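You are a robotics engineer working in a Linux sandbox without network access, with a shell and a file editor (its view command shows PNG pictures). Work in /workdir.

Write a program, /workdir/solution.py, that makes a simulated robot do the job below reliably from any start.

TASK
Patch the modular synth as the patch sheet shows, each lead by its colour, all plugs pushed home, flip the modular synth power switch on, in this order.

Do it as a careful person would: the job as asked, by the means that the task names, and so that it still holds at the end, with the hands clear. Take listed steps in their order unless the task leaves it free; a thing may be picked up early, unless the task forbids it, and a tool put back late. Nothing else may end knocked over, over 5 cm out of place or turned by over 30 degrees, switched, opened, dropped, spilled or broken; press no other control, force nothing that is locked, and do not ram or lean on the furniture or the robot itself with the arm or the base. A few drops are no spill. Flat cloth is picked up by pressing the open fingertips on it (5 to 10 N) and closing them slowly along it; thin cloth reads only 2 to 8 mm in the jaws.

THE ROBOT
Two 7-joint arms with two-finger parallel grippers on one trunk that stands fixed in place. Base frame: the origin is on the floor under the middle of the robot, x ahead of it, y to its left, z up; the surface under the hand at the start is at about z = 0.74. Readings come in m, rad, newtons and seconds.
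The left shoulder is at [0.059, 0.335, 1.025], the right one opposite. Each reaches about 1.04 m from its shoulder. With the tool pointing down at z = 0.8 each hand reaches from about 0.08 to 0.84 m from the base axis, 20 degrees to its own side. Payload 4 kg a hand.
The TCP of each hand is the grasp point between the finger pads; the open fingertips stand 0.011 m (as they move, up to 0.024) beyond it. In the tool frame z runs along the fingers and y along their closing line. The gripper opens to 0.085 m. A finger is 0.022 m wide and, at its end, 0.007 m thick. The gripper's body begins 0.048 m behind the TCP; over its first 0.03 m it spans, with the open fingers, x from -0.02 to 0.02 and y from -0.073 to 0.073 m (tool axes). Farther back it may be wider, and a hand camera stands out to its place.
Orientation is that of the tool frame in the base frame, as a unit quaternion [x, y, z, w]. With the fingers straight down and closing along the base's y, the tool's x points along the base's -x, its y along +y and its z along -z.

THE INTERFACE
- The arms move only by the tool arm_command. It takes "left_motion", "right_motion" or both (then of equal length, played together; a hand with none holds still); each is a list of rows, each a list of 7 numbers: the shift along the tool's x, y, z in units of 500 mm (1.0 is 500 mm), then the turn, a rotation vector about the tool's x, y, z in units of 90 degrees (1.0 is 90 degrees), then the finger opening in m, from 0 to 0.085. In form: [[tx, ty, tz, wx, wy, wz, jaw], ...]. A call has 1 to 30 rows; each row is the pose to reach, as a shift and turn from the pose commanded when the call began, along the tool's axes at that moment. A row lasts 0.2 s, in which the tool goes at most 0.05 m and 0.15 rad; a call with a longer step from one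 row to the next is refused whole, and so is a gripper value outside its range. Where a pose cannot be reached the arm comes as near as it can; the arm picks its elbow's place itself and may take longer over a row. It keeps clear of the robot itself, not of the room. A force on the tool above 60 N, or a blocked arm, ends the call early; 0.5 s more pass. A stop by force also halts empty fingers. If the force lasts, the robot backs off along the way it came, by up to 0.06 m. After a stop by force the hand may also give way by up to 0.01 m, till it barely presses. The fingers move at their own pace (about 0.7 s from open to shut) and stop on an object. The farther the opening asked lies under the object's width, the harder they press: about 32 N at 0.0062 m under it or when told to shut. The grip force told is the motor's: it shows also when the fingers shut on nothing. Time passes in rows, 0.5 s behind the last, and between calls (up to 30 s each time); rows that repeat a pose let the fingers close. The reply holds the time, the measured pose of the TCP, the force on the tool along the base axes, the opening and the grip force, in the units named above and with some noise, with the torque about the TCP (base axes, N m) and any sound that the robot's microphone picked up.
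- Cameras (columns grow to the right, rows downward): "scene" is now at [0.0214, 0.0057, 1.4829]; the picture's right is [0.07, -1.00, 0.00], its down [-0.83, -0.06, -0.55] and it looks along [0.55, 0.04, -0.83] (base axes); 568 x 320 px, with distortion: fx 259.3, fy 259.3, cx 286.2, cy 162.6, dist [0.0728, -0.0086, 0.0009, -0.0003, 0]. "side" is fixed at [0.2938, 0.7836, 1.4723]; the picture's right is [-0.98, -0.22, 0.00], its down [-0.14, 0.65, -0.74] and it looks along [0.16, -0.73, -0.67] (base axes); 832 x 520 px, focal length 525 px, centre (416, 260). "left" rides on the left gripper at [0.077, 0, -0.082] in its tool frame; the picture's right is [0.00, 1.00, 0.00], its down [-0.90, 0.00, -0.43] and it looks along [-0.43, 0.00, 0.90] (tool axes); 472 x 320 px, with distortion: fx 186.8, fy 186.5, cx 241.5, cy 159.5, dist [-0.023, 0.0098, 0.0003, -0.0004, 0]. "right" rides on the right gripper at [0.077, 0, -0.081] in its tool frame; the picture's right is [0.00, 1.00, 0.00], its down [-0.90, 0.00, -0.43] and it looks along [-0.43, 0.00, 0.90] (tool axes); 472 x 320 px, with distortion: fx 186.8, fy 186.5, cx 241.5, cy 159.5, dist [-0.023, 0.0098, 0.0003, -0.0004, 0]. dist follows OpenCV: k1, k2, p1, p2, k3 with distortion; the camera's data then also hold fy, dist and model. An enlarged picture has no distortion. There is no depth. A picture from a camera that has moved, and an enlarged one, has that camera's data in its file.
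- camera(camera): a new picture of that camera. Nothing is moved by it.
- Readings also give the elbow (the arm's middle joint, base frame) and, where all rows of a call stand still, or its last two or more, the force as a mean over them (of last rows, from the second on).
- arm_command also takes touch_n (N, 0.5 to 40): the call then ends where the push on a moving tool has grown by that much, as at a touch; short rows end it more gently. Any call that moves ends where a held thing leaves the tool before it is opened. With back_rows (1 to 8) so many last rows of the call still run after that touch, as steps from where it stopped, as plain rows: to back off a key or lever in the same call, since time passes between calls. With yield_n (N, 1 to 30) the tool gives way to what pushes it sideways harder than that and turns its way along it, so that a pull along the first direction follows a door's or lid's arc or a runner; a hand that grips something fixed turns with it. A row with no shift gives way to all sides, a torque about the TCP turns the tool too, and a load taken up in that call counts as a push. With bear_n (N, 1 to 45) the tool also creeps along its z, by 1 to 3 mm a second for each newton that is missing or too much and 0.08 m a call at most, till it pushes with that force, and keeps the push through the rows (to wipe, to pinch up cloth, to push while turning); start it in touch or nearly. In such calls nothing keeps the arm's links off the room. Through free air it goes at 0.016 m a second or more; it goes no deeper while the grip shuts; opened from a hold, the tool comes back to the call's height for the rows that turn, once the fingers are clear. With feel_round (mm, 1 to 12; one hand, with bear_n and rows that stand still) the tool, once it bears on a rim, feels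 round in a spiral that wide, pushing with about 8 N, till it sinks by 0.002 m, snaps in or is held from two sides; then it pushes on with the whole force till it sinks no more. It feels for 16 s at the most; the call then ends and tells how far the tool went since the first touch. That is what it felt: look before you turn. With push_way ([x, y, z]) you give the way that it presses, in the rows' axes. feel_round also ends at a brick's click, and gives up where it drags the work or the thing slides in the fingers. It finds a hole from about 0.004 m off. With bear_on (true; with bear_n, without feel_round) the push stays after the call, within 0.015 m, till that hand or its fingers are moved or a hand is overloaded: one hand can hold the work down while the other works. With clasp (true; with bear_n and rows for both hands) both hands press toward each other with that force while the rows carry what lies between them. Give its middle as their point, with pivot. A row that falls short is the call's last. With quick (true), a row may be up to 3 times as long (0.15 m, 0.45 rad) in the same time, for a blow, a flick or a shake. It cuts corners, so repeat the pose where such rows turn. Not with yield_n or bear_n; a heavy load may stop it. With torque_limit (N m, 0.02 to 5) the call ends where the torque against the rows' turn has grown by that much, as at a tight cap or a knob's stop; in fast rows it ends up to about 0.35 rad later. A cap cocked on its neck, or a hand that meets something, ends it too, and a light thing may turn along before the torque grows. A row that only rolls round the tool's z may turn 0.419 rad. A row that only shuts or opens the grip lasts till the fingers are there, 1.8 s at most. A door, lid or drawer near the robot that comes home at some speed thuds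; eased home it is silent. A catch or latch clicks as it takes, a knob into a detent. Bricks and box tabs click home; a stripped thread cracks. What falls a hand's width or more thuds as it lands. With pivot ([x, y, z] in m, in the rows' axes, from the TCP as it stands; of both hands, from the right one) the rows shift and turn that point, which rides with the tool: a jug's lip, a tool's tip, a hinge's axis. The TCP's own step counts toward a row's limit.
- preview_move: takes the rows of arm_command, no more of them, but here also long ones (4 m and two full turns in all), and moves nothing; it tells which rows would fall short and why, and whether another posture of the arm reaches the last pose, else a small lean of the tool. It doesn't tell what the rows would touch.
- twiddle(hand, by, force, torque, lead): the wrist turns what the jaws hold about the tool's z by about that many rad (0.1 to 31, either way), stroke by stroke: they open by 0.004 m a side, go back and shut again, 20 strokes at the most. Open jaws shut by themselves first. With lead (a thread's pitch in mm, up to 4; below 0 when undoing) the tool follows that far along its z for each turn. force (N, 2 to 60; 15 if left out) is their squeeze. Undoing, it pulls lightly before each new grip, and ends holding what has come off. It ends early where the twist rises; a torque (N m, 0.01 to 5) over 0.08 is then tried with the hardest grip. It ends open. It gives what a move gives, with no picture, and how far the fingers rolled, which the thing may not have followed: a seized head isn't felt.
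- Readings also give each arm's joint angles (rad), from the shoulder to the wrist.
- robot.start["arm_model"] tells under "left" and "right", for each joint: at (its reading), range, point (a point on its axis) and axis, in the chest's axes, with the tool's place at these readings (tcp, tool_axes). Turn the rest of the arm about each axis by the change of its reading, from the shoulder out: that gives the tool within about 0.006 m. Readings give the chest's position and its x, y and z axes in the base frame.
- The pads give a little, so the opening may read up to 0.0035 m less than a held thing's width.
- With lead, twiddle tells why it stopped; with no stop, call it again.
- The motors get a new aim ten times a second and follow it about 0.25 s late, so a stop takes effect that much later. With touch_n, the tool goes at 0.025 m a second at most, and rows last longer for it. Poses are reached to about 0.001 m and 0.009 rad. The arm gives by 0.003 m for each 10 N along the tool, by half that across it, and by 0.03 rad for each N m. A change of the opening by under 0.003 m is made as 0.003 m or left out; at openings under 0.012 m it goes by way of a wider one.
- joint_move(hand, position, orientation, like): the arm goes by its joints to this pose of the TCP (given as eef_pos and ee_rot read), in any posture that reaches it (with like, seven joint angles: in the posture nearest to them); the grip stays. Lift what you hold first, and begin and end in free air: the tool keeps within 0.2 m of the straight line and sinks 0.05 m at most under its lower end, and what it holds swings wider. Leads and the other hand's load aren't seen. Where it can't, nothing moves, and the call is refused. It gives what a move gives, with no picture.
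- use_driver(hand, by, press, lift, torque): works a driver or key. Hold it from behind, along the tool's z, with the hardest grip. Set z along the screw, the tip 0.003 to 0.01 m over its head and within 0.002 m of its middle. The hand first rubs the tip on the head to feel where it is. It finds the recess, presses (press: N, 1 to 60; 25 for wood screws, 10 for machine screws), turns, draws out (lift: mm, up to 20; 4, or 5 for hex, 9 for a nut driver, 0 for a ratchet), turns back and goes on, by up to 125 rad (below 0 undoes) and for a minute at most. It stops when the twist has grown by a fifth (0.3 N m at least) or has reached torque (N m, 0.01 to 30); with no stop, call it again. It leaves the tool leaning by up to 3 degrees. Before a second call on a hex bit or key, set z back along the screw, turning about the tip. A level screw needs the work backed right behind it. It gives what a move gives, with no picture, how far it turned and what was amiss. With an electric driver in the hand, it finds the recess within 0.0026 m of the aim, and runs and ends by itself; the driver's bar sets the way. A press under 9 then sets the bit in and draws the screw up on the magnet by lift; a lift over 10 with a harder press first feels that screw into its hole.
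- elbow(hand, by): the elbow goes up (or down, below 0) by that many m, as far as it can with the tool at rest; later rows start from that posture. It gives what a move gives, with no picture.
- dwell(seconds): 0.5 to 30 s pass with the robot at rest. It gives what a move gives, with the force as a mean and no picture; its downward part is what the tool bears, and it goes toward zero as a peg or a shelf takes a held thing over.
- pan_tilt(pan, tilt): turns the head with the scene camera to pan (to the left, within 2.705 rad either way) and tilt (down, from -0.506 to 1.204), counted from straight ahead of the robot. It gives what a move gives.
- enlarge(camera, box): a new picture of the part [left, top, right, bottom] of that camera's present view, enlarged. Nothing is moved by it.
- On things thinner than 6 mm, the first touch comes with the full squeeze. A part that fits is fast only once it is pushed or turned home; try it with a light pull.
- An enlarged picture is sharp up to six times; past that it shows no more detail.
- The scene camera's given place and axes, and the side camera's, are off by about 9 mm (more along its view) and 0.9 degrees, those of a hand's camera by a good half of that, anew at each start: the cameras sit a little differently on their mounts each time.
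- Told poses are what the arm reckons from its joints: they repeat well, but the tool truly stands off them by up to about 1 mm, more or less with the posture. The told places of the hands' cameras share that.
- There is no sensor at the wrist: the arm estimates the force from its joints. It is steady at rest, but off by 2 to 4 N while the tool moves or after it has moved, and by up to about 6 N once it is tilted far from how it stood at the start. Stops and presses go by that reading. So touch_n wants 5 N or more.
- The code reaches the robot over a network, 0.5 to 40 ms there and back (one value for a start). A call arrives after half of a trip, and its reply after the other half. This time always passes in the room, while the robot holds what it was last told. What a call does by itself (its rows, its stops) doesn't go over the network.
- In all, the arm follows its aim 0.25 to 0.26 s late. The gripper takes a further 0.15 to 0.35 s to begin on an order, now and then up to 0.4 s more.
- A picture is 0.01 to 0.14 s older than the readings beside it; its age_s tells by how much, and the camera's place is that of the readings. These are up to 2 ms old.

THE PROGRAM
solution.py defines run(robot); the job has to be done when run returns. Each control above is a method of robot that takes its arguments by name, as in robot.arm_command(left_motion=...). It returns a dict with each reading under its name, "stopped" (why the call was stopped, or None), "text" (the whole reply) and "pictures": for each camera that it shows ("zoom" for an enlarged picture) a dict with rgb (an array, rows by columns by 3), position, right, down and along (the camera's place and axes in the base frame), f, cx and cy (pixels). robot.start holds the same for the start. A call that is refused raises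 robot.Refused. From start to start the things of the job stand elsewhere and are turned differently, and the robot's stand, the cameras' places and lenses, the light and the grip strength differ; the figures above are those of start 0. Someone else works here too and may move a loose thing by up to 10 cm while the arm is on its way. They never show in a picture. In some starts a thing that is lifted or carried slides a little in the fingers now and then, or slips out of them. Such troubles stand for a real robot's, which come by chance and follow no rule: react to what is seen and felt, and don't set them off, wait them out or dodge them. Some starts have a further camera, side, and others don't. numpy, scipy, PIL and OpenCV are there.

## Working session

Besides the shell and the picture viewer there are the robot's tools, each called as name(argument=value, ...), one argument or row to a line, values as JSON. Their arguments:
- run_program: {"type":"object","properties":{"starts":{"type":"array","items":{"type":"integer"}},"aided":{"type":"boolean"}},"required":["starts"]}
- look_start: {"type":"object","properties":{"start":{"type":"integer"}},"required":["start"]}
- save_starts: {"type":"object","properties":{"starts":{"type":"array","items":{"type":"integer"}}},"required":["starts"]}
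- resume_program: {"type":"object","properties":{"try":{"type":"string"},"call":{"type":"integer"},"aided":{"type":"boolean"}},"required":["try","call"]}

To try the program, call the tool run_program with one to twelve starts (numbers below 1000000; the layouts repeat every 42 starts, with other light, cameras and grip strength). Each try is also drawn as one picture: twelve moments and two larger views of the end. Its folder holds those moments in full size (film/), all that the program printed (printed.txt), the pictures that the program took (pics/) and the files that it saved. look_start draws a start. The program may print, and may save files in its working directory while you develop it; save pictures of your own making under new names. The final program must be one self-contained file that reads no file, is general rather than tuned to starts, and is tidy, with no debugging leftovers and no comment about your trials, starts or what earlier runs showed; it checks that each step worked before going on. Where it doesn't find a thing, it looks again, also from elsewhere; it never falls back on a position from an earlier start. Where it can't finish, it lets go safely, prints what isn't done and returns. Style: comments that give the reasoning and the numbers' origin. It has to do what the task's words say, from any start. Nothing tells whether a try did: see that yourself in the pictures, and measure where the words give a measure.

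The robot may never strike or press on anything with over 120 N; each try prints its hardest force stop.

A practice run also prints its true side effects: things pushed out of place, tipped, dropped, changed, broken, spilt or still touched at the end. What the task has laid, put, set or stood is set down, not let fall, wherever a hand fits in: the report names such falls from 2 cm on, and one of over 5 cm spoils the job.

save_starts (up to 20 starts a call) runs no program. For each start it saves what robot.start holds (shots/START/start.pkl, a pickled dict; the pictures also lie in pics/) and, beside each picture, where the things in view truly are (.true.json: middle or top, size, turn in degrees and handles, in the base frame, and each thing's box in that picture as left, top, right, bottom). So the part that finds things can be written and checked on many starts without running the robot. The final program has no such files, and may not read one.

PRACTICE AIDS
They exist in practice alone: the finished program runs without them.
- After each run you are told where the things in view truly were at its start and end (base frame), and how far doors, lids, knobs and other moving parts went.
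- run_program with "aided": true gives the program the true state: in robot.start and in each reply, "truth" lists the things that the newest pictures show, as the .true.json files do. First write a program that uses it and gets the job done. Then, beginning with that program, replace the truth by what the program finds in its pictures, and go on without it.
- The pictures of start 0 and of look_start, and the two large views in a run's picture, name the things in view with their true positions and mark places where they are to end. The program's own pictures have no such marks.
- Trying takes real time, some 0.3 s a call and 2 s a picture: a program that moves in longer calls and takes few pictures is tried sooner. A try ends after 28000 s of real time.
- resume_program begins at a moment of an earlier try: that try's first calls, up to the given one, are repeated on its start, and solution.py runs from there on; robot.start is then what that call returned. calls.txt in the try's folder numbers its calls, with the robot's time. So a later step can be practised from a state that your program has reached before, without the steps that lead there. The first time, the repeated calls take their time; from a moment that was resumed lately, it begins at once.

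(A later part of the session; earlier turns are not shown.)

run_program(
  starts=[0],
)

```text
start 0: the program ran to its end; ended at 168 s after 144 calls; force stops 0; side effects: ms green b is still touched; picture: runs/018_start0/film.png
truly, at the start (base frame, m): yellow patch lead middle [0.348, 0.236, 0.743]; yellow plug middle [0.354, 0.41, 0.746], turned -7.0 degrees; yellow plug middle [0.341, 0.063, 0.746], turned -7.0 degrees; blue patch lead middle [0.343, -0.208, 0.743]; blue plug middle [0.333, -0.035, 0.746], turned -1.0 degrees; blue plug middle [0.352, -0.382, 0.746], turned -1.0 degrees; green patch lead middle [0.404, 0.2, 0.743]; green plug middle [0.428, 0.372, 0.746], turned -13.0 degrees; green plug middle [0.378, 0.028, 0.746], turned -12.0 degrees; red patch lead middle [0.383, -0.216, 0.743]; red plug middle [0.377, -0.042, 0.746], turned -2.0 degrees; red plug middle [0.388, -0.389, 0.746], turned -2.0 degrees; purple patch lead middle [0.678, 0.185, 0.743]; purple plug middle [0.641, 0.355, 0.746], turned 4.0 degrees; purple plug middle [0.715, 0.014, 0.746], turned 8.0 degrees; orange patch lead middle [0.674, -0.24, 0.743]
truly, at the end (base frame, m): yellow patch lead middle [0.348, 0.236, 0.743]; yellow plug middle [0.354, 0.41, 0.746], turned -7.0 degrees; yellow plug middle [0.341, 0.063, 0.746], turned -7.0 degrees; blue patch lead middle [0.343, -0.208, 0.743]; blue plug middle [0.333, -0.035, 0.746], turned -1.0 degrees; blue plug middle [0.352, -0.382, 0.746], turned -1.0 degrees; green patch lead middle [0.532, -0.055, 0.909]; green plug middle [0.511, 0.011, 0.812], turned -58.0 degrees; green plug middle [0.513, -0.105, 0.833], turned -84.0 degrees; red patch lead middle [0.383, -0.216, 0.743]; red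 plug middle [0.377, -0.042, 0.746], turned -2.0 degrees; red plug middle [0.388, -0.389, 0.746], turned -2.0 degrees; purple patch lead middle [0.678, 0.185, 0.743]; purple plug middle [0.641, 0.355, 0.746], turned 4.0 degrees; purple plug middle [0.715, 0.014, 0.746], turned 8.0 degrees; orange patch lead middle [0.674, -0.24, 0.743]
8  -0.989 ]
[151s c113 f9] in_hand right 0.8545 [17.0672  1.4489 32.3476] 47.0939 0.0011 [17, 30] 1.1103 0.0115
[151s c113 f10] align [ 1.1839 -0.7761  5.4294] [ 0.0162  0.0217 -0.9996]
[152s c116 f10] in_hand right 0.8613 [16.8132  1.2548 32.1924] 47.7078 0.0042 [17, 35] 1.1003 0.0115
[152s c116 f11] align [-0.3053  1.0234  4.9137] [-0.0115 -0.0039 -0.9999]
[155s c118 f11] enter [-0.6 -0.2 -5.6] stopped in row 1 (right hand): the force on the tool changed by as much as was asked; the commanded pose now lies on the row's line, as far along as the tool got [-0.5  0.3 -2.2]
[155s c120 f11] in_hand right 0.8498 [16.9279  1.0602 32.3755] 47.1788 0.0007 [15, 33] 1.1459 0.0115
[155s c120 f12] entered [-0.4533 -0.5806 13.1418] [ 0.007  0.001 -1.   ]
[156s c123 f12] in_hand right 0.8887 [17.1141  1.6102 32.3475] 47.8261 0.0044 [16, 32] 1.1402 0.0115
[156s c123 f13] align [-0.7728 -0.553   8.2012] [-0.0002 -0.0094 -1.    ]
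[159s c125 f13] enter [-0.3  0.6 -6.1] stopped in row 1 (right hand): the force on the tool changed by as much as was asked; the commanded pose now lies on the row's line, as far along as the tool got [ 1.  -0.6 -1. ]
[159s c127 f13] in_hand right 0.8567 [16.9819  1.2672 32.2725] 47.6888 0.008 [16, 34] 1.1788 0.0115
[159s c127 f14] entered [ 0.5137 -0.0139 13.2741] [-0.0035  0.0058 -1.    ]
[160s c130 f14] in_hand right 0.8788 [17.3128  1.3284 32.1252] 48.321 0.0023 [17, 30] 1.1122 0.0115
[160s c130 f15] align [ 0.1257 -0.2238  7.5457] [-0.0023 -0.0057 -1.    ]
[163s c132 f15] enter [ 0.1  0.6 -6.2] stopped in row 1 (right hand): the force on the tool changed by as much as was asked; the commanded pose now lies on the row's line, as far along as the tool got [ 0.8 -1.  -0.8]
[163s c134 f15] in_hand right 0.8665 [16.8015  1.4632 32.1037] 49.2043 0.0003 [15, 33] 1.2377 0.0115
[163s c134 f16] entered [ 0.4127  0.6714 13.4333] [-0.0074 -0.0125 -0.9999]
[164s c137 f16] in_hand right 0.8634 [17.281   1.0659 32.263 ] 48.3248 0.005 [17, 31] 1.105 0.0115
[164s c137 f17] align [ 0.5063 -0.0502  7.8692] [-0.0041  0.0032 -1.    ]
[167s c139 f17] enter [-0.3  0.6 -6.2] stopped in row 1 (right hand): the force on the tool changed by as much as was asked; the commanded pose now lies on the row's line, as far along as the tool got [ 1.2 -0.1 -1.2]
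[167s c141 f17] in_hand right 0.8571 [16.6514  1.2614 32.325 ] 46.7228 0.0026 [16, 31] 1.0694 0.0115
[167s c141 f18] entered [-0.4039  1.0634 13.3604] [ 0.0153  0.0217 -0.9996]
not done: the pin does not find the jack
```

```bash
cd /workdir && wc -l src/*.py && ls runs | tail -5
```

```text
   48 src/00_head.py
   54 src/05_dev.py
   57 src/10_math.py
   79 src/20_kin.py
  161 src/30_room.py
  181 src/40_hand.py
  181 src/50_view.py
   75 src/55_sheet.py
  123 src/60_plug.py
   57 src/70_eyes.py
   96 src/72_survey.py
   60 src/75_grips.py
  318 src/80_lead.py
   76 src/90_job.py
 1566 total
014_start0
015_start0
016_start0
017_start0
018_start0
```

```bash
cd /workdir && cat runs/018_start0/printed.txt | cut -c1-260 | tail -120; ls runs/018_start0
```

```text
[72s c36 f0] calibrated [ 0.4996 -0.0475  0.8013] 0.0168 0.8427 1.0 {'left': array([-5.016 , -2.1212, -6.8927,  3.8897, -1.7715, -9.776 ]), 'right': array([-2.8505, -0.1893,  5.6213, -0.3802,  3.5879, -6.4312]), 'scene': array([ 0.329 ,  7.5683, 10.802 ,  3.30
[72s c44 f0] ===== green
[72s c45 f0] synth [-0.0001  0.      0.    ] 1.0
[72s c45 f0] pick left 2.0746 Plug(foot=array([0.4273, 0.3789, 0.7449]), axis=array([ 0.1458,  0.9893, -0.0004])) [0.6428 0.     0.766 ]
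[82s c48 f0] lying [(np.float64(1.2), array([0.0014, 0.0015, 0.    ]), array([ 0.1426,  0.9898, -0.0007]))]
[84s c50 f0] lying [(np.float64(1.2), array([-0.0002, -0.0001,  0.    ]), array([ 0.1335,  0.991 , -0.0031]))]
[86s c52 f0] touch [ 0.0001 -0.0002 -0.0006] stopped in row 1 (left hand): the force on the tool changed by as much as was asked; the commanded pose now lies on the row's line, as far along as the tool got [1.5 0.4 0.5]
[88s c54 f0] gap 0.0112 32.0
[104s c65 f0] in_air 1.0597 [ 0.4934 -0.0411  0.9608] [-0.0716 -0.0182 -0.9973] [27, 29, 34] 0.0013
[104s c65 f1] dangles [-0.0167  0.0067  0.0049]
[104s c65 f1] catch right 0.9745 [0.2426 0.9701 0.    ]
[110s c69 f1] in_air 1.1142 [ 0.5021 -0.0516  0.9621] [-0.0431  0.0068 -0.999 ] [24, 40] 0.0016
[111s c72 f2] in_air 1.1172 [ 0.5021 -0.0516  0.9622] [-0.0441  0.0054 -0.999 ] [24, 40] 0.0016
[115s c75 f3] gap 0.0115 32.1
[115s c77 f3] in_hand left 0.7066 [ 1.6677 -0.0111 48.1925] 44.6343 -0.0311 [26, 4] 3.2138 0.0112
[115s c79 f4] in_hand right 0.6784 [15.9368  1.2865 31.7608] 43.2981 -0.0039 [35, 11] 4.7856 0.0115
[115s c79 f5] bring left 0.0 [ 0.5145 -0.8575  0.    ] [ 0.042 -0.135  0.09 ] [('left', 9), ('right', 6)]
[129s c86 f5] registered left [ 0.0129 -0.0065 -0.3764  0.8761  3.467   0.2652] 0.8641
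[129s c88 f5] registered right [ 0.0179 -0.5859  0.1348  1.4035  1.1021  3.1201] 0.879
[129s c89 f5] in_hand left 1.1248 [ 7.5658 -0.1068 39.1643] 40.8887 0.007 [31, 33] 0.7542 0.0112
[129s c89 f6] align [-0.673   0.3497 11.3542] [-0.001   0.0175 -0.9998]
[131s c91 f6] enter [ -0.2  -0.3 -10.3] None [-1.8  0.7  3.5]
[131s c93 f6] in_hand left 1.0944 [ 7.8769  0.2234 39.2623] 40.5492 0.0091 [28, 31] 0.7892 0.0112
[131s c93 f7] entered [ 0.4452 -0.0878  8.4009] [ 0.0034 -0.0061 -1.    ]
[133s c94 f7] push [ -0.3  -0.2 -13. ] [-5.1  0.2  6. ] 0.0112 32.1 
[135s c95 f7] push [ -0.3  -0.1 -14.4] [-5.   1.5  8.2] 0.0112 32.1 
[136s c96 f7] push [ -0.4   0.  -15.3] [-5.   2.1 11. ] 0.0112 31.9 
[138s c97 f7] push [ -0.5  -0.1 -18.4] [-3.8  2.9 12.5] 0.0112 31.9 heard: snap
[138s c99 f7] in_hand left 1.1305 [ 7.6279  0.0558 39.8167] 40.2105 0.006 [30, 27] 0.8186 0.0112
[138s c99 f8] pushed [ 0.4197 -0.5254  0.1256] [ 0.0078 -0.015  -0.9999]
[142s c102 f8] second right 0.9145 [0.4854 0.8743 0.    ] [-0.042 -0.105  0.09 ]
[149s c107 f8] registered left [ 0.0698 -0.0741 -0.2674 -0.0349  2.5513 -0.4494] 0.9051
[149s c109 f8] registered right [-0.2439 -0.4409 -0.3728  0.9462  1.7671  2.8058] 0.815
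[149s c110 f8] in_hand right 0.8586 [16.6941  1.1897 32.0811] 48.3434 0.0001 [15, 33] 1.0949 0.0115
[149s c110 f9] align [-3.5223 -1.9691 10.1476] [-0.0736 -0.128  -0.989 ]
[151s c113 f9] in_hand right 0.8545 [17.0672  1.4489 32.3476] 47.0939 0.0011 [17, 30] 1.1103 0.0115
[151s c113 f10] align [ 1.1839 -0.7761  5.4294] [ 0.0162  0.0217 -0.9996]
[152s c116 f10] in_hand right 0.8613 [16.8132  1.2548 32.1924] 47.7078 0.0042 [17, 35] 1.1003 0.0115
[152s c116 f11] align [-0.3053  1.0234  4.9137] [-0.0115 -0.0039 -0.9999]
[155s c118 f11] enter [-0.6 -0.2 -5.6] stopped in row 1 (right hand): the force on the tool changed by as much as was asked; the commanded pose now lies on the row's line, as far along as the tool got [-0.5  0.3 -2.2]
[155s c120 f11] in_hand right 0.8498 [16.9279  1.0602 32.3755] 47.1788 0.0007 [15, 33] 1.1459 0.0115
[155s c120 f12] entered [-0.4533 -0.5806 13.1418] [ 0.007  0.001 -1.   ]
[156s c123 f12] in_hand right 0.8887 [17.1141  1.6102 32.3475] 47.8261 0.0044 [16, 32] 1.1402 0.0115
[156s c123 f13] align [-0.7728 -0.553   8.2012] [-0.0002 -0.0094 -1.    ]
[159s c125 f13] enter [-0.3  0.6 -6.1] stopped in row 1 (right hand): the force on the tool changed by as much as was asked; the commanded pose now lies on the row's line, as far along as the tool got [ 1.  -0.6 -1. ]
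[159s c127 f13] in_hand right 0.8567 [16.9819  1.2672 32.2725] 47.6888 0.008 [16, 34] 1.1788 0.0115
[159s c127 f14] entered [ 0.5137 -0.0139 13.2741] [-0.0035  0.0058 -1.    ]
[160s c130 f14] in_hand right 0.8788 [17.3128  1.3284 32.1252] 48.321 0.0023 [17, 30] 1.1122 0.0115
[160s c130 f15] align [ 0.1257 -0.2238  7.5457] [-0.0023 -0.0057 -1.    ]
[163s c132 f15] enter [ 0.1  0.6 -6.2] stopped in row 1 (right hand): the force on the tool changed by as much as was asked; the commanded pose now lies on the row's line, as far along as the tool got [ 0.8 -1.  -0.8]
[163s c134 f15] in_hand right 0.8665 [16.8015  1.4632 32.1037] 49.2043 0.0003 [15, 33] 1.2377 0.0115
[163s c134 f16] entered [ 0.4127  0.6714 13.4333] [-0.0074 -0.0125 -0.9999]
[164s c137 f16] in_hand right 0.8634 [17.281   1.0659 32.263 ] 48.3248 0.005 [17, 31] 1.105 0.0115
[164s c137 f17] align [ 0.5063 -0.0502  7.8692] [-0.0041  0.0032 -1.    ]
[167s c139 f17] enter [-0.3  0.6 -6.2] stopped in row 1 (right hand): the force on the tool changed by as much as was asked; the commanded pose now lies on the row's line, as far along as the tool got [ 1.2 -0.1 -1.2]
[167s c141 f17] in_hand right 0.8571 [16.6514  1.2614 32.325 ] 46.7228 0.0026 [16, 31] 1.0694 0.0115
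[167s c141 f18] entered [-0.4039  1.0634 13.3604] [ 0.0153  0.0217 -0.9996]
not done: the pin does not find the jack
calls.txt
film
film.png
fit001.jpg
fit002.jpg
fit003.jpg
fit004.jpg
fit005.jpg
fit006.jpg
fit007.jpg
fit008.jpg
fit009.jpg
fit010.jpg
fit011.jpg
fit012.jpg
fit013.jpg
fit014.jpg
fit015.jpg
fit016.jpg
fit017.jpg
fit018.jpg
pics
printed.txt
solution.py
state0045_green.pkl
state0055_green.pkl
state0075_green.pkl
state0085_insert1.pkl
state0102_green.pkl
state0106_insert2.pkl
```

```bash
cd /workdir && cat src/00_head.py src/05_dev.py src/10_math.py src/20_kin.py src/30_room.py
```

```text
"""Patch the modular synth as its patch sheet shows, then switch it on."""

import copy
import itertools
from collections import namedtuple

import cv2
import numpy as np
from scipy import ndimage
from scipy.optimize import least_squares, linear_sum_assignment
from scipy.spatial.distance import cdist
from scipy.spatial.transform import Rotation

TABLE_Z = 0.74          # as given; replaced by the panel's measured height less PANEL_HEIGHT
JOINT_MARGIN = 0.08     # rad kept from every joint's end

# The synth's make, in m, in panel axes: u to the right, v away from the player, w up,
# from the middle of the third module's face plate.
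PITCH = 0.058                       # from module to module
ROWS = (0.012, -0.023, -0.058)      # v of the three jacks of a module
PLATE = (0.02875, 0.0835)           # half sides of a face plate; plates 0, 2 and 4 are white
PANEL_HEIGHT = 0.062                # over the table
CASE = [((-0.166, -0.089, -0.07), (0.268, 0.089, 0.0)),     # the box and its two wooden cheeks
        ((-0.166, -0.092, -0.07), (-0.151, 0.092, 0.005)), ((0.253, -0.092, -0.07), (0.268, 0.092, 0.005))]
KNOB_V, KNOB_HEIGHT, KNOB_RADIUS = 0.054, 0.022, 0.011
ROCKER = (0.222, -0.031)

# The patch sheet: A3, leaning back on its stand. Its drawing has the panel's 6 x 3 jacks on a regular grid,
# given here in shares of its width (from the left) and height (from below).
SHEET = (0.417, 0.297)
SHEET_LEAN = np.radians(30)
SHEET_COLUMNS = 0.107 + 0.1562 * np.arange(6)
SHEET_ROWS = 0.702 - 0.14 * np.arange(3)

# A plug, measured from its foot, where the pin leaves the eight-sided body.
PIN, BODY, RELIEF, PLUG_RADIUS = 0.014, 0.03, 0.008, 0.0056
CABLE = 0.29

# Tints (see View.tints) of the colours that leads come in, and of what lies behind them.
COLOURS = {"red": (0.74, 0.36), "orange": (0.44, 0.83), "yellow": (0.12, 0.8), "green": (-0.47, 0.08),
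           "blue": (-0.29, -0.66), "purple": (0.31, -0.46), "pink": (0.49, 0.0)}
BACKDROPS = {"wood": (0.21, 0.42), "dim room": (0.03, -0.36)}


class Trouble(Exception):
    """A step did not work out; the caller may try another way."""


import pickle, base64, zlib
LOG = [0, 0, 0]
N_LEADS = 7
STATE = None
def log(*things):
    with np.printoptions(precision=4, suppress=True, linewidth=200):
        print(f"[{LOG[0]:.0f}s c{LOG[2]} f{LOG[1]}]", *[round(float(t), 4) if isinstance(t, (float, np.floating)) else t for t in things])
def shot(views, plug):
    LOG[1] += 1
    ims = []
    for v in views:
        im = v.rgb[..., ::-1].copy()
        for p in v.project(np.vstack([plug_rims(v, plug)[0], plug.at(PIN)])):
            cv2.circle(im, tuple(np.clip(np.round(p * 16), -9e4, 9e4).astype(int).tolist()), 14, (255, 255, 255), -1, cv2.LINE_AA, 4)
        ims.append(im)
    cv2.imwrite(f"fit{LOG[1]:03d}.jpg", np.hstack(ims))
class Counted:
    def __init__(s, robot):
        s.r, s.Refused, s.start = robot, robot.Refused, dict(robot.start)
        if STATE:
            s.state = pickle.loads(zlib.decompress(base64.b64decode(STATE)))
            LOG[2] = s.state["call"]
            s.start = dict(s.state["reading"], arm_model=robot.start["arm_model"], pictures={
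                k: dict(v, rgb=np.zeros((v["size"][1], v["size"][0], 3), np.uint8)) for k, v in s.state["lenses"].items()})
    def __getattr__(s, name):
        def f(**k):
            out = getattr(s.r, name)(**k)
            LOG[2] += 1
            return out
        return f
def checkpoint(job, name):
    L = {}
    for k in job.eyes.lenses:
        v = job.eyes.lens(k)
        L[k] = dict(position=v.told.p, right=v.told.R[:, 0], down=v.told.R[:, 1], along=v.told.R[:, 2], f=v.f[0], fy=v.f[1],
                    cx=v.middle[0] + .5, cy=v.middle[1] + .5, dist=v.dist, size=v.size)
    st = dict(call=LOG[2], lenses=L, reading={k: v for k, v in job.reading.items() if k not in ("pictures", "truth")},
              mounts=job.eyes.mounts, whites=job.eyes.whites, panel=(job.room.panel.origin, job.room.panel.yaw), sheet=job.room.sheet,
              plugged=job.room.plugged, patch=job.patch, plugs={c: [tuple(p) for p in ps] for c, ps in job.plugs.items()},
              hands={n: (tuple(h.aim), h.jaw, h.held and tuple(h.held)) for n, h in job.hands.items()})
    pickle.dump(st, open(f"state{LOG[2]:04d}_{name}.pkl", "wb"))
def restore(job):
    if not STATE:
        return False
    st = job.robot.state
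    job.eyes.mounts, job.eyes.whites, job.patch = st["mounts"], st["whites"], st["patch"]
    job.room.panel, job.room.sheet, job.room.plugged = Panel(*st["panel"]), st["sheet"], st["plugged"]
    job.plugs = {c: [Plug(*p) for p in ps] for c, ps in st["plugs"].items()}
    for n, (aim, jaw, held) in st["hands"].items():
        h = job.hands[n]
        h.aim, h.jaw, h.held = Pose(*aim), jaw, held and Plug(*held)
    return True


# ---------------------------------------------------------------- geometry

UP = np.array([0.0, 0.0, 1.0])
Pose = namedtuple("Pose", "p R")


def norm(v):
    return np.linalg.norm(v, axis=-1)


def unit(v):
    v = np.asarray(v, float)
    return v / np.maximum(norm(v), 1e-12)[..., None]


def wrapped(angle):
    return (angle + np.pi) % (2 * np.pi) - np.pi


def rotation(vector):
    return Rotation.from_rotvec(np.array(vector, float)).as_matrix()


def turn_of(matrix):
    return Rotation.from_matrix(matrix).as_rotvec()


def orthonormal(matrix):
    return Rotation.from_matrix(matrix).as_matrix()


def level(heading):
    return np.array([np.cos(heading), np.sin(heading), 0.0])


def frame(z, x):
    """Axes with the given z and an x as near to the given one as can be."""
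    z = unit(z)
    x = unit(x - z * (z @ x))
    return np.stack([x, np.cross(z, x), z], 1)


def attitude(heading, tilt):
    """Tool axes with the camera behind the fingers as seen along the heading, and the fingers
    swung from straight down towards the heading by tilt (above 0 the camera is the low side)."""
    ahead = level(heading)
    return frame(np.sin(tilt) * ahead - np.cos(tilt) * UP, -np.cos(tilt) * ahead - np.sin(tilt) * UP)


def shifted(pose, by):
    return Pose(pose.p + by, pose.R)


def between(a, b, share):
    return Pose(a.p + share * (b.p - a.p), a.R @ rotation(share * turn_of(a.R.T @ b.R)))


# ---------------------------------------------------------------- kinematics

def turns(axis, angles):
    """Rotation matrices about one unit axis, for an array of angles."""
    k = np.cross(np.eye(3), axis)
    a = np.asarray(angles)[..., None, None]
    return np.eye(3) + np.sin(a) * k + (1 - np.cos(a)) * (k @ k)


def zyz(m):
    """Both sets of z-y-z Euler angles of the matrices m."""
    a = np.arctan2(m[:, 1, 2], m[:, 0, 2])
    b = np.arccos(np.clip(m[:, 2, 2], -1, 1))
    c = np.arctan2(m[:, 2, 1], -m[:, 2, 0])
    return np.stack([a, b, c], 1), np.stack([a + np.pi, -b, c + np.pi], 1)


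class Chain:
    """One arm's kinematics, from robot.start["arm_model"]."""

    def __init__(self, model, chest, chest_axes):
        self.at = np.array(model["at"])
        self.low, self.high = np.array(model["range"]).T
        self.points = chest + np.array(model["point"]) @ chest_axes
        self.axes = unit(np.array(model["axis"]) @ chest_axes)
        self.tcp = chest + np.array(model["tcp"]) @ chest_axes
        self.tool = orthonormal((np.array(model["tool_axes"]) @ chest_axes).T)
        # At all-zero readings the arm points straight up; that gives its lengths and each joint's sense.
        tcp, self.tool0, points, axes = (a[0] for a in self.forward(np.zeros((1, 7))))
        self.sense = np.sign(axes[np.arange(7), [2, 1, 2, 1, 2, 1, 2]])
        self.shoulder = np.array([*points[0, :2], points[1, 2]])
        self.upper, self.fore, self.hand = np.diff([*points[[1, 3, 5], 2], tcp[2]])

    def forward(self, q):
        """TCP, tool axes, joint points and joint axes for each row of q."""
        rot = np.tile(np.eye(3), (len(q), 1, 1))
        shift = np.zeros((len(q), 3))
        points, axes = [], []
        for point, axis, angle in zip(self.points, self.axes, (q - self.at).T):
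            points.append(rot @ point + shift)
            axes.append(rot @ axis)
            rot = rot @ turns(axis, angle)
            shift = points[-1] - rot @ point
        return rot @ self.tcp + shift, rot @ self.tool, np.stack(points, 1), np.stack(axes, 1)

    def margin(self, q):
        return np.minimum(q - self.low, self.high - q).min(-1)

    def postures(self, pose):
        """Joint angles that reach the pose, for elbows swung every 9 degrees and both wrist flips."""
        reach = pose.p - self.hand * pose.R[:, 2] - self.shoulder
        d = norm(reach)
        bend = (d * d - self.upper ** 2 - self.fore ** 2) / (2 * self.upper * self.fore)
        if abs(bend) > 0.99:
            return np.zeros((0, 7))
        bend = np.arccos(bend)
        n = reach / d
        top = unit(UP - n * n[2])
        swing = np.radians(np.arange(-90, 91, 9))[:, None]
        along = (d * d + self.upper ** 2 - self.fore ** 2) / (2 * d)
        elbow = along * n + np.sqrt(self.upper ** 2 - along ** 2) * (np.cos(swing) * top + np.sin(swing) * np.cross(n, top))
        z = unit(elbow)
        y = unit(np.cross(z, reach - elbow))
        upper = np.stack([np.cross(y, z), y, z], -1)
        wrist = (upper @ turns(np.eye(3)[1], bend)).transpose(0, 2, 1) @ pose.R @ self.tool0.T
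        q = np.vstack([np.c_[s, np.full(len(s), bend), w] for s in zyz(upper) for w in zyz(wrist)])
        q = wrapped(q * self.sense)
        q = q[self.margin(q) > -0.05]
        # The links are set off sideways by some 12 mm, which the closed form leaves out: polish by Newton steps.
        for _ in range(4):
            if not len(q):
                return q
            p, rot, points, axes = self.forward(q)
            miss = np.c_[pose.p - p, 0.5 * np.cross(rot, pose.R, axis=-2).sum(-1)]
            jac = np.concatenate([np.cross(axes, p[:, None] - points), axes], -1)
            q = q + (jac @ np.linalg.solve(jac.transpose(0, 2, 1) @ jac + 1e-5 * np.eye(6), miss[..., None]))[..., 0]
        return q[(norm(miss) < 0.002) & (self.margin(q) > JOINT_MARGIN)]


# ---------------------------------------------------------------- obstacles and routes

class Panel:
    """Where the synth's front panel lies."""

    def __init__(self, origin, yaw):
        self.origin, self.yaw = np.array(origin), yaw
        self.axes = np.array([level(yaw - np.pi / 2), level(yaw), UP])

    def place(self, uvw):
        return self.origin + np.asarray(uvw) @ self.axes

    def local(self, points):
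        return (points - self.origin) @ self.axes.T

    def jack(self, jack):
        column, row = jack
        return self.place([(column - 2) * PITCH, ROWS[row], 0.001])


def box_distance(points, low, high):
    out = np.maximum(np.asarray(low) - points, points - np.asarray(high))
    return norm(np.maximum(out, 0)) + np.minimum(out.max(-1), 0)


def post_distance(points, foot, height, radius):
    rel = points - foot
    rel[..., 2] -= np.clip(rel[..., 2], 0, height - radius)
    return norm(rel) - radius


def fingertip(gap):
    """How far the fingertips stand beyond the TCP: they swing on 57.5 mm links, from 11 mm (open) to 24 mm."""
    return np.sqrt(0.0575 ** 2 - (gap / 2 - 0.0057) ** 2) - 0.033


FINGER_BALLS = 10


def hand_balls(gap):
    """The hand's outline as balls (x, y, z, radius) in tool axes; the first FINGER_BALLS are the fingers."""
    h, tip = gap / 2, fingertip(gap)
    paired = [(x, h + 0.007, tip - back, 0.007) for x in (-0.004, 0.004) for back in (0.007, 0.019)]
    paired += [(0, h + 0.006, tip - 0.033, 0.012), (0, h + 0.022, tip - 0.049, 0.013),
               (0, 0.038 + 0.58 * h, -0.045 - 0.4 * h, 0.012), (0, 0.053 + 0.15 * h, -0.066 - 0.5 * h, 0.013),
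               (0, 0.012 + h / 2, -0.045, 0.02), (0, 0.025, -0.08, 0.024), (0.06, 0.026, -0.152, 0.025)]
    single = [(0, 0, -z, 0.041) for z in (0.125, 0.165, 0.21, 0.26)]
    single += [(-0.043, 0, -0.097, 0.022), (0.083, 0, -0.099, 0.021), (0.055, 0, -0.113, 0.012), (0.06, 0, -0.152, 0.025)]
    return np.array([(x, side * y, z, r) for x, y, z, r in paired for side in (1, -1)] + single)


def hand_outline(p, rot, gap):
    balls = hand_balls(gap)
    return p[:, None] + balls[:, :3] @ rot.transpose(0, 2, 1), balls[:, 3]


def arm_outline(chain, q, gap):
    """Middles and radii of balls round hand, forearm and upper arm, for each row of q."""
    p, rot, joints, _ = chain.forward(q)
    middles, radii = hand_outline(p, rot, gap)
    share = np.linspace(0, 1, 7)[:-1, None]
    links = [joints[:, a, None] * (1 - share) + joints[:, b, None] * share for a, b in ((5, 3), (3, 1))]
    return np.concatenate([middles, *links], 1), np.r_[radii, np.full(12, 0.058)]


class Room:
    """What the arms must keep off."""

    def __init__(self):
        self.panel = None
        self.sheet = None       # (middle of the lower edge, axes: along it, up its face, out of its face)
        self.plugged = {}       # jack -> colour
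        self.dangling = None    # the tip of a plug that hangs from a hand

    @property
    def table(self):
        return TABLE_Z if self.panel is None else self.panel.origin[2] - PANEL_HEIGHT

    def clearance(self, middles, radii, loops=False, skip=None):
        """Least room round each set of balls. Fingers may come down to the table. With loops, the air
        that leads arch or hang through counts too; skip is a jack whose plug is meant to be touched."""
        room = middles[..., 2] - self.table
        room[:, :FINGER_BALLS] += 0.02
        room = np.minimum(room, post_distance(middles, (0, 0, TABLE_Z), 0.85, 0.07))    # the head's mast
        for side in (-1, 1):                                                            # the arms' pedestals
            room[:, :-9] = np.minimum(room[:, :-9], post_distance(middles[:, :-9], (0.06, 0.33 * side, TABLE_Z), 0.35, 0.065))
        if self.panel is not None:
            local = self.panel.local(middles)
            room = np.min([room, *(box_distance(local, *box) for box in CASE)], 0)
            posts = [((c - 2) * PITCH, KNOB_V, KNOB_HEIGHT + 0.004, KNOB_RADIUS) for c in range(6)]
            posts += [((c - 2) * PITCH, ROWS[r], 0.042, 0.006) for c, r in self.plugged if (c, r) != skip]
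            posts += [(ROCKER[0], ROCKER[1] + v, 0.017, 0.011) for v in (-0.009, 0.009)]
            for u, v, height, radius in posts:
                room = np.minimum(room, post_distance(local, (u, v, 0), height, radius))
            if loops and self.plugged:
                room = np.minimum(room, box_distance(local, (-0.15, -0.08, 0), (0.21, 0.12, 0.16)))
        if loops and self.dangling is not None:
            room = np.minimum(room, post_distance(middles, self.dangling, 0.3, 0.012))
        if self.sheet is not None:
            local = (middles - self.sheet[0]) @ self.sheet[1].T
            room = np.minimum(room, box_distance(local, (-SHEET[0] / 2, 0, -0.2), (SHEET[0] / 2, SHEET[1], 0)) - 0.012)
        return (room - radii).min(-1)


def apart(middles, radii, other_middles, other_radii):
    """Least distance from each set of balls to one other set."""
    gaps = cdist(middles.reshape(-1, 3), other_middles) - other_radii
    return (gaps.min(1).reshape(len(middles), len(radii)) - radii).min(-1)


def strain(chain, q):
    """What speaks against a posture: joints near their ends, a low elbow, a straight wrist or shoulder."""
    elbow = chain.forward(q)[2][:, 3, 2]
    return (6 * np.maximum(0, 0.3 - chain.margin(q)) + 5 * np.maximum(0, 1.22 - elbow)
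            + 3 * np.maximum(0, 0.45 - q[:, 3]) + 2 * np.maximum(0, 0.25 - abs(q[:, 5])) + 2 * np.maximum(0, 0.2 - abs(q[:, 1])))


def steps_through(poses):
    """The poses with others put in, 6 cm or 0.3 rad apart at most, and where the given ones stand in that list."""
    steps, marks = [poses[0]], [0]
    for a, b in zip(poses, poses[1:]):
        n = int(max(norm(b.p - a.p) / 0.06, norm(turn_of(a.R.T @ b.R)) / 0.3)) + 1
        steps += [between(a, b, k / n) for k in range(1, n + 1)]
        marks.append(len(steps) - 1)
    return steps, marks


def thread(chain, steps, free, first, first_cost=None):
    """Cheapest run of postures through the steps that begins with one of first (dynamic programming).
    free(q, k) tells which postures are clear at step k. Gives (cost, postures), or None."""
    cost = np.zeros(len(first)) if first_cost is None else first_cost
    layers, links = [first], []
    for k, pose in enumerate(steps[1:], 1):
        before, q = layers[-1], chain.postures(pose)
        if not len(q) or not len(before):
            return None
        q = q[free(q, k)]
        travel = norm(q[None] - before[:, None])
        i, j = np.nonzero(travel < 1.8)
        if not len(i):
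            return None
        # Two postures follow one another only if the tool stays on its way half way between them.
        half = between(steps[k - 1], pose, 0.5)
        p, rot = chain.forward((before[i] + q[j]) / 2)[:2]
        keep = (norm(p - half.p) < 0.012) & ((rot * half.R).sum((1, 2)) > 2.99)
        total = np.full(travel.shape, np.inf)
        total[i[keep], j[keep]] = (cost[:, None] + 0.3 * travel + 0.3 * travel ** 2)[i[keep], j[keep]]
        alive = np.isfinite(total.min(0))
        if not alive.any():
            return None
        layers.append(q[alive])
        links.append(total.argmin(0)[alive])
        cost = total.min(0)[alive] + strain(chain, q[alive]) * (1.0 if k == len(steps) - 1 else 0.15)
    if not len(cost):
        return None
    index = [int(cost.argmin())]
    for link in links[::-1]:
        index.append(link[index[-1]])
    return cost.min(), np.array([layer[i] for layer, i in zip(layers, index[::-1])])
```

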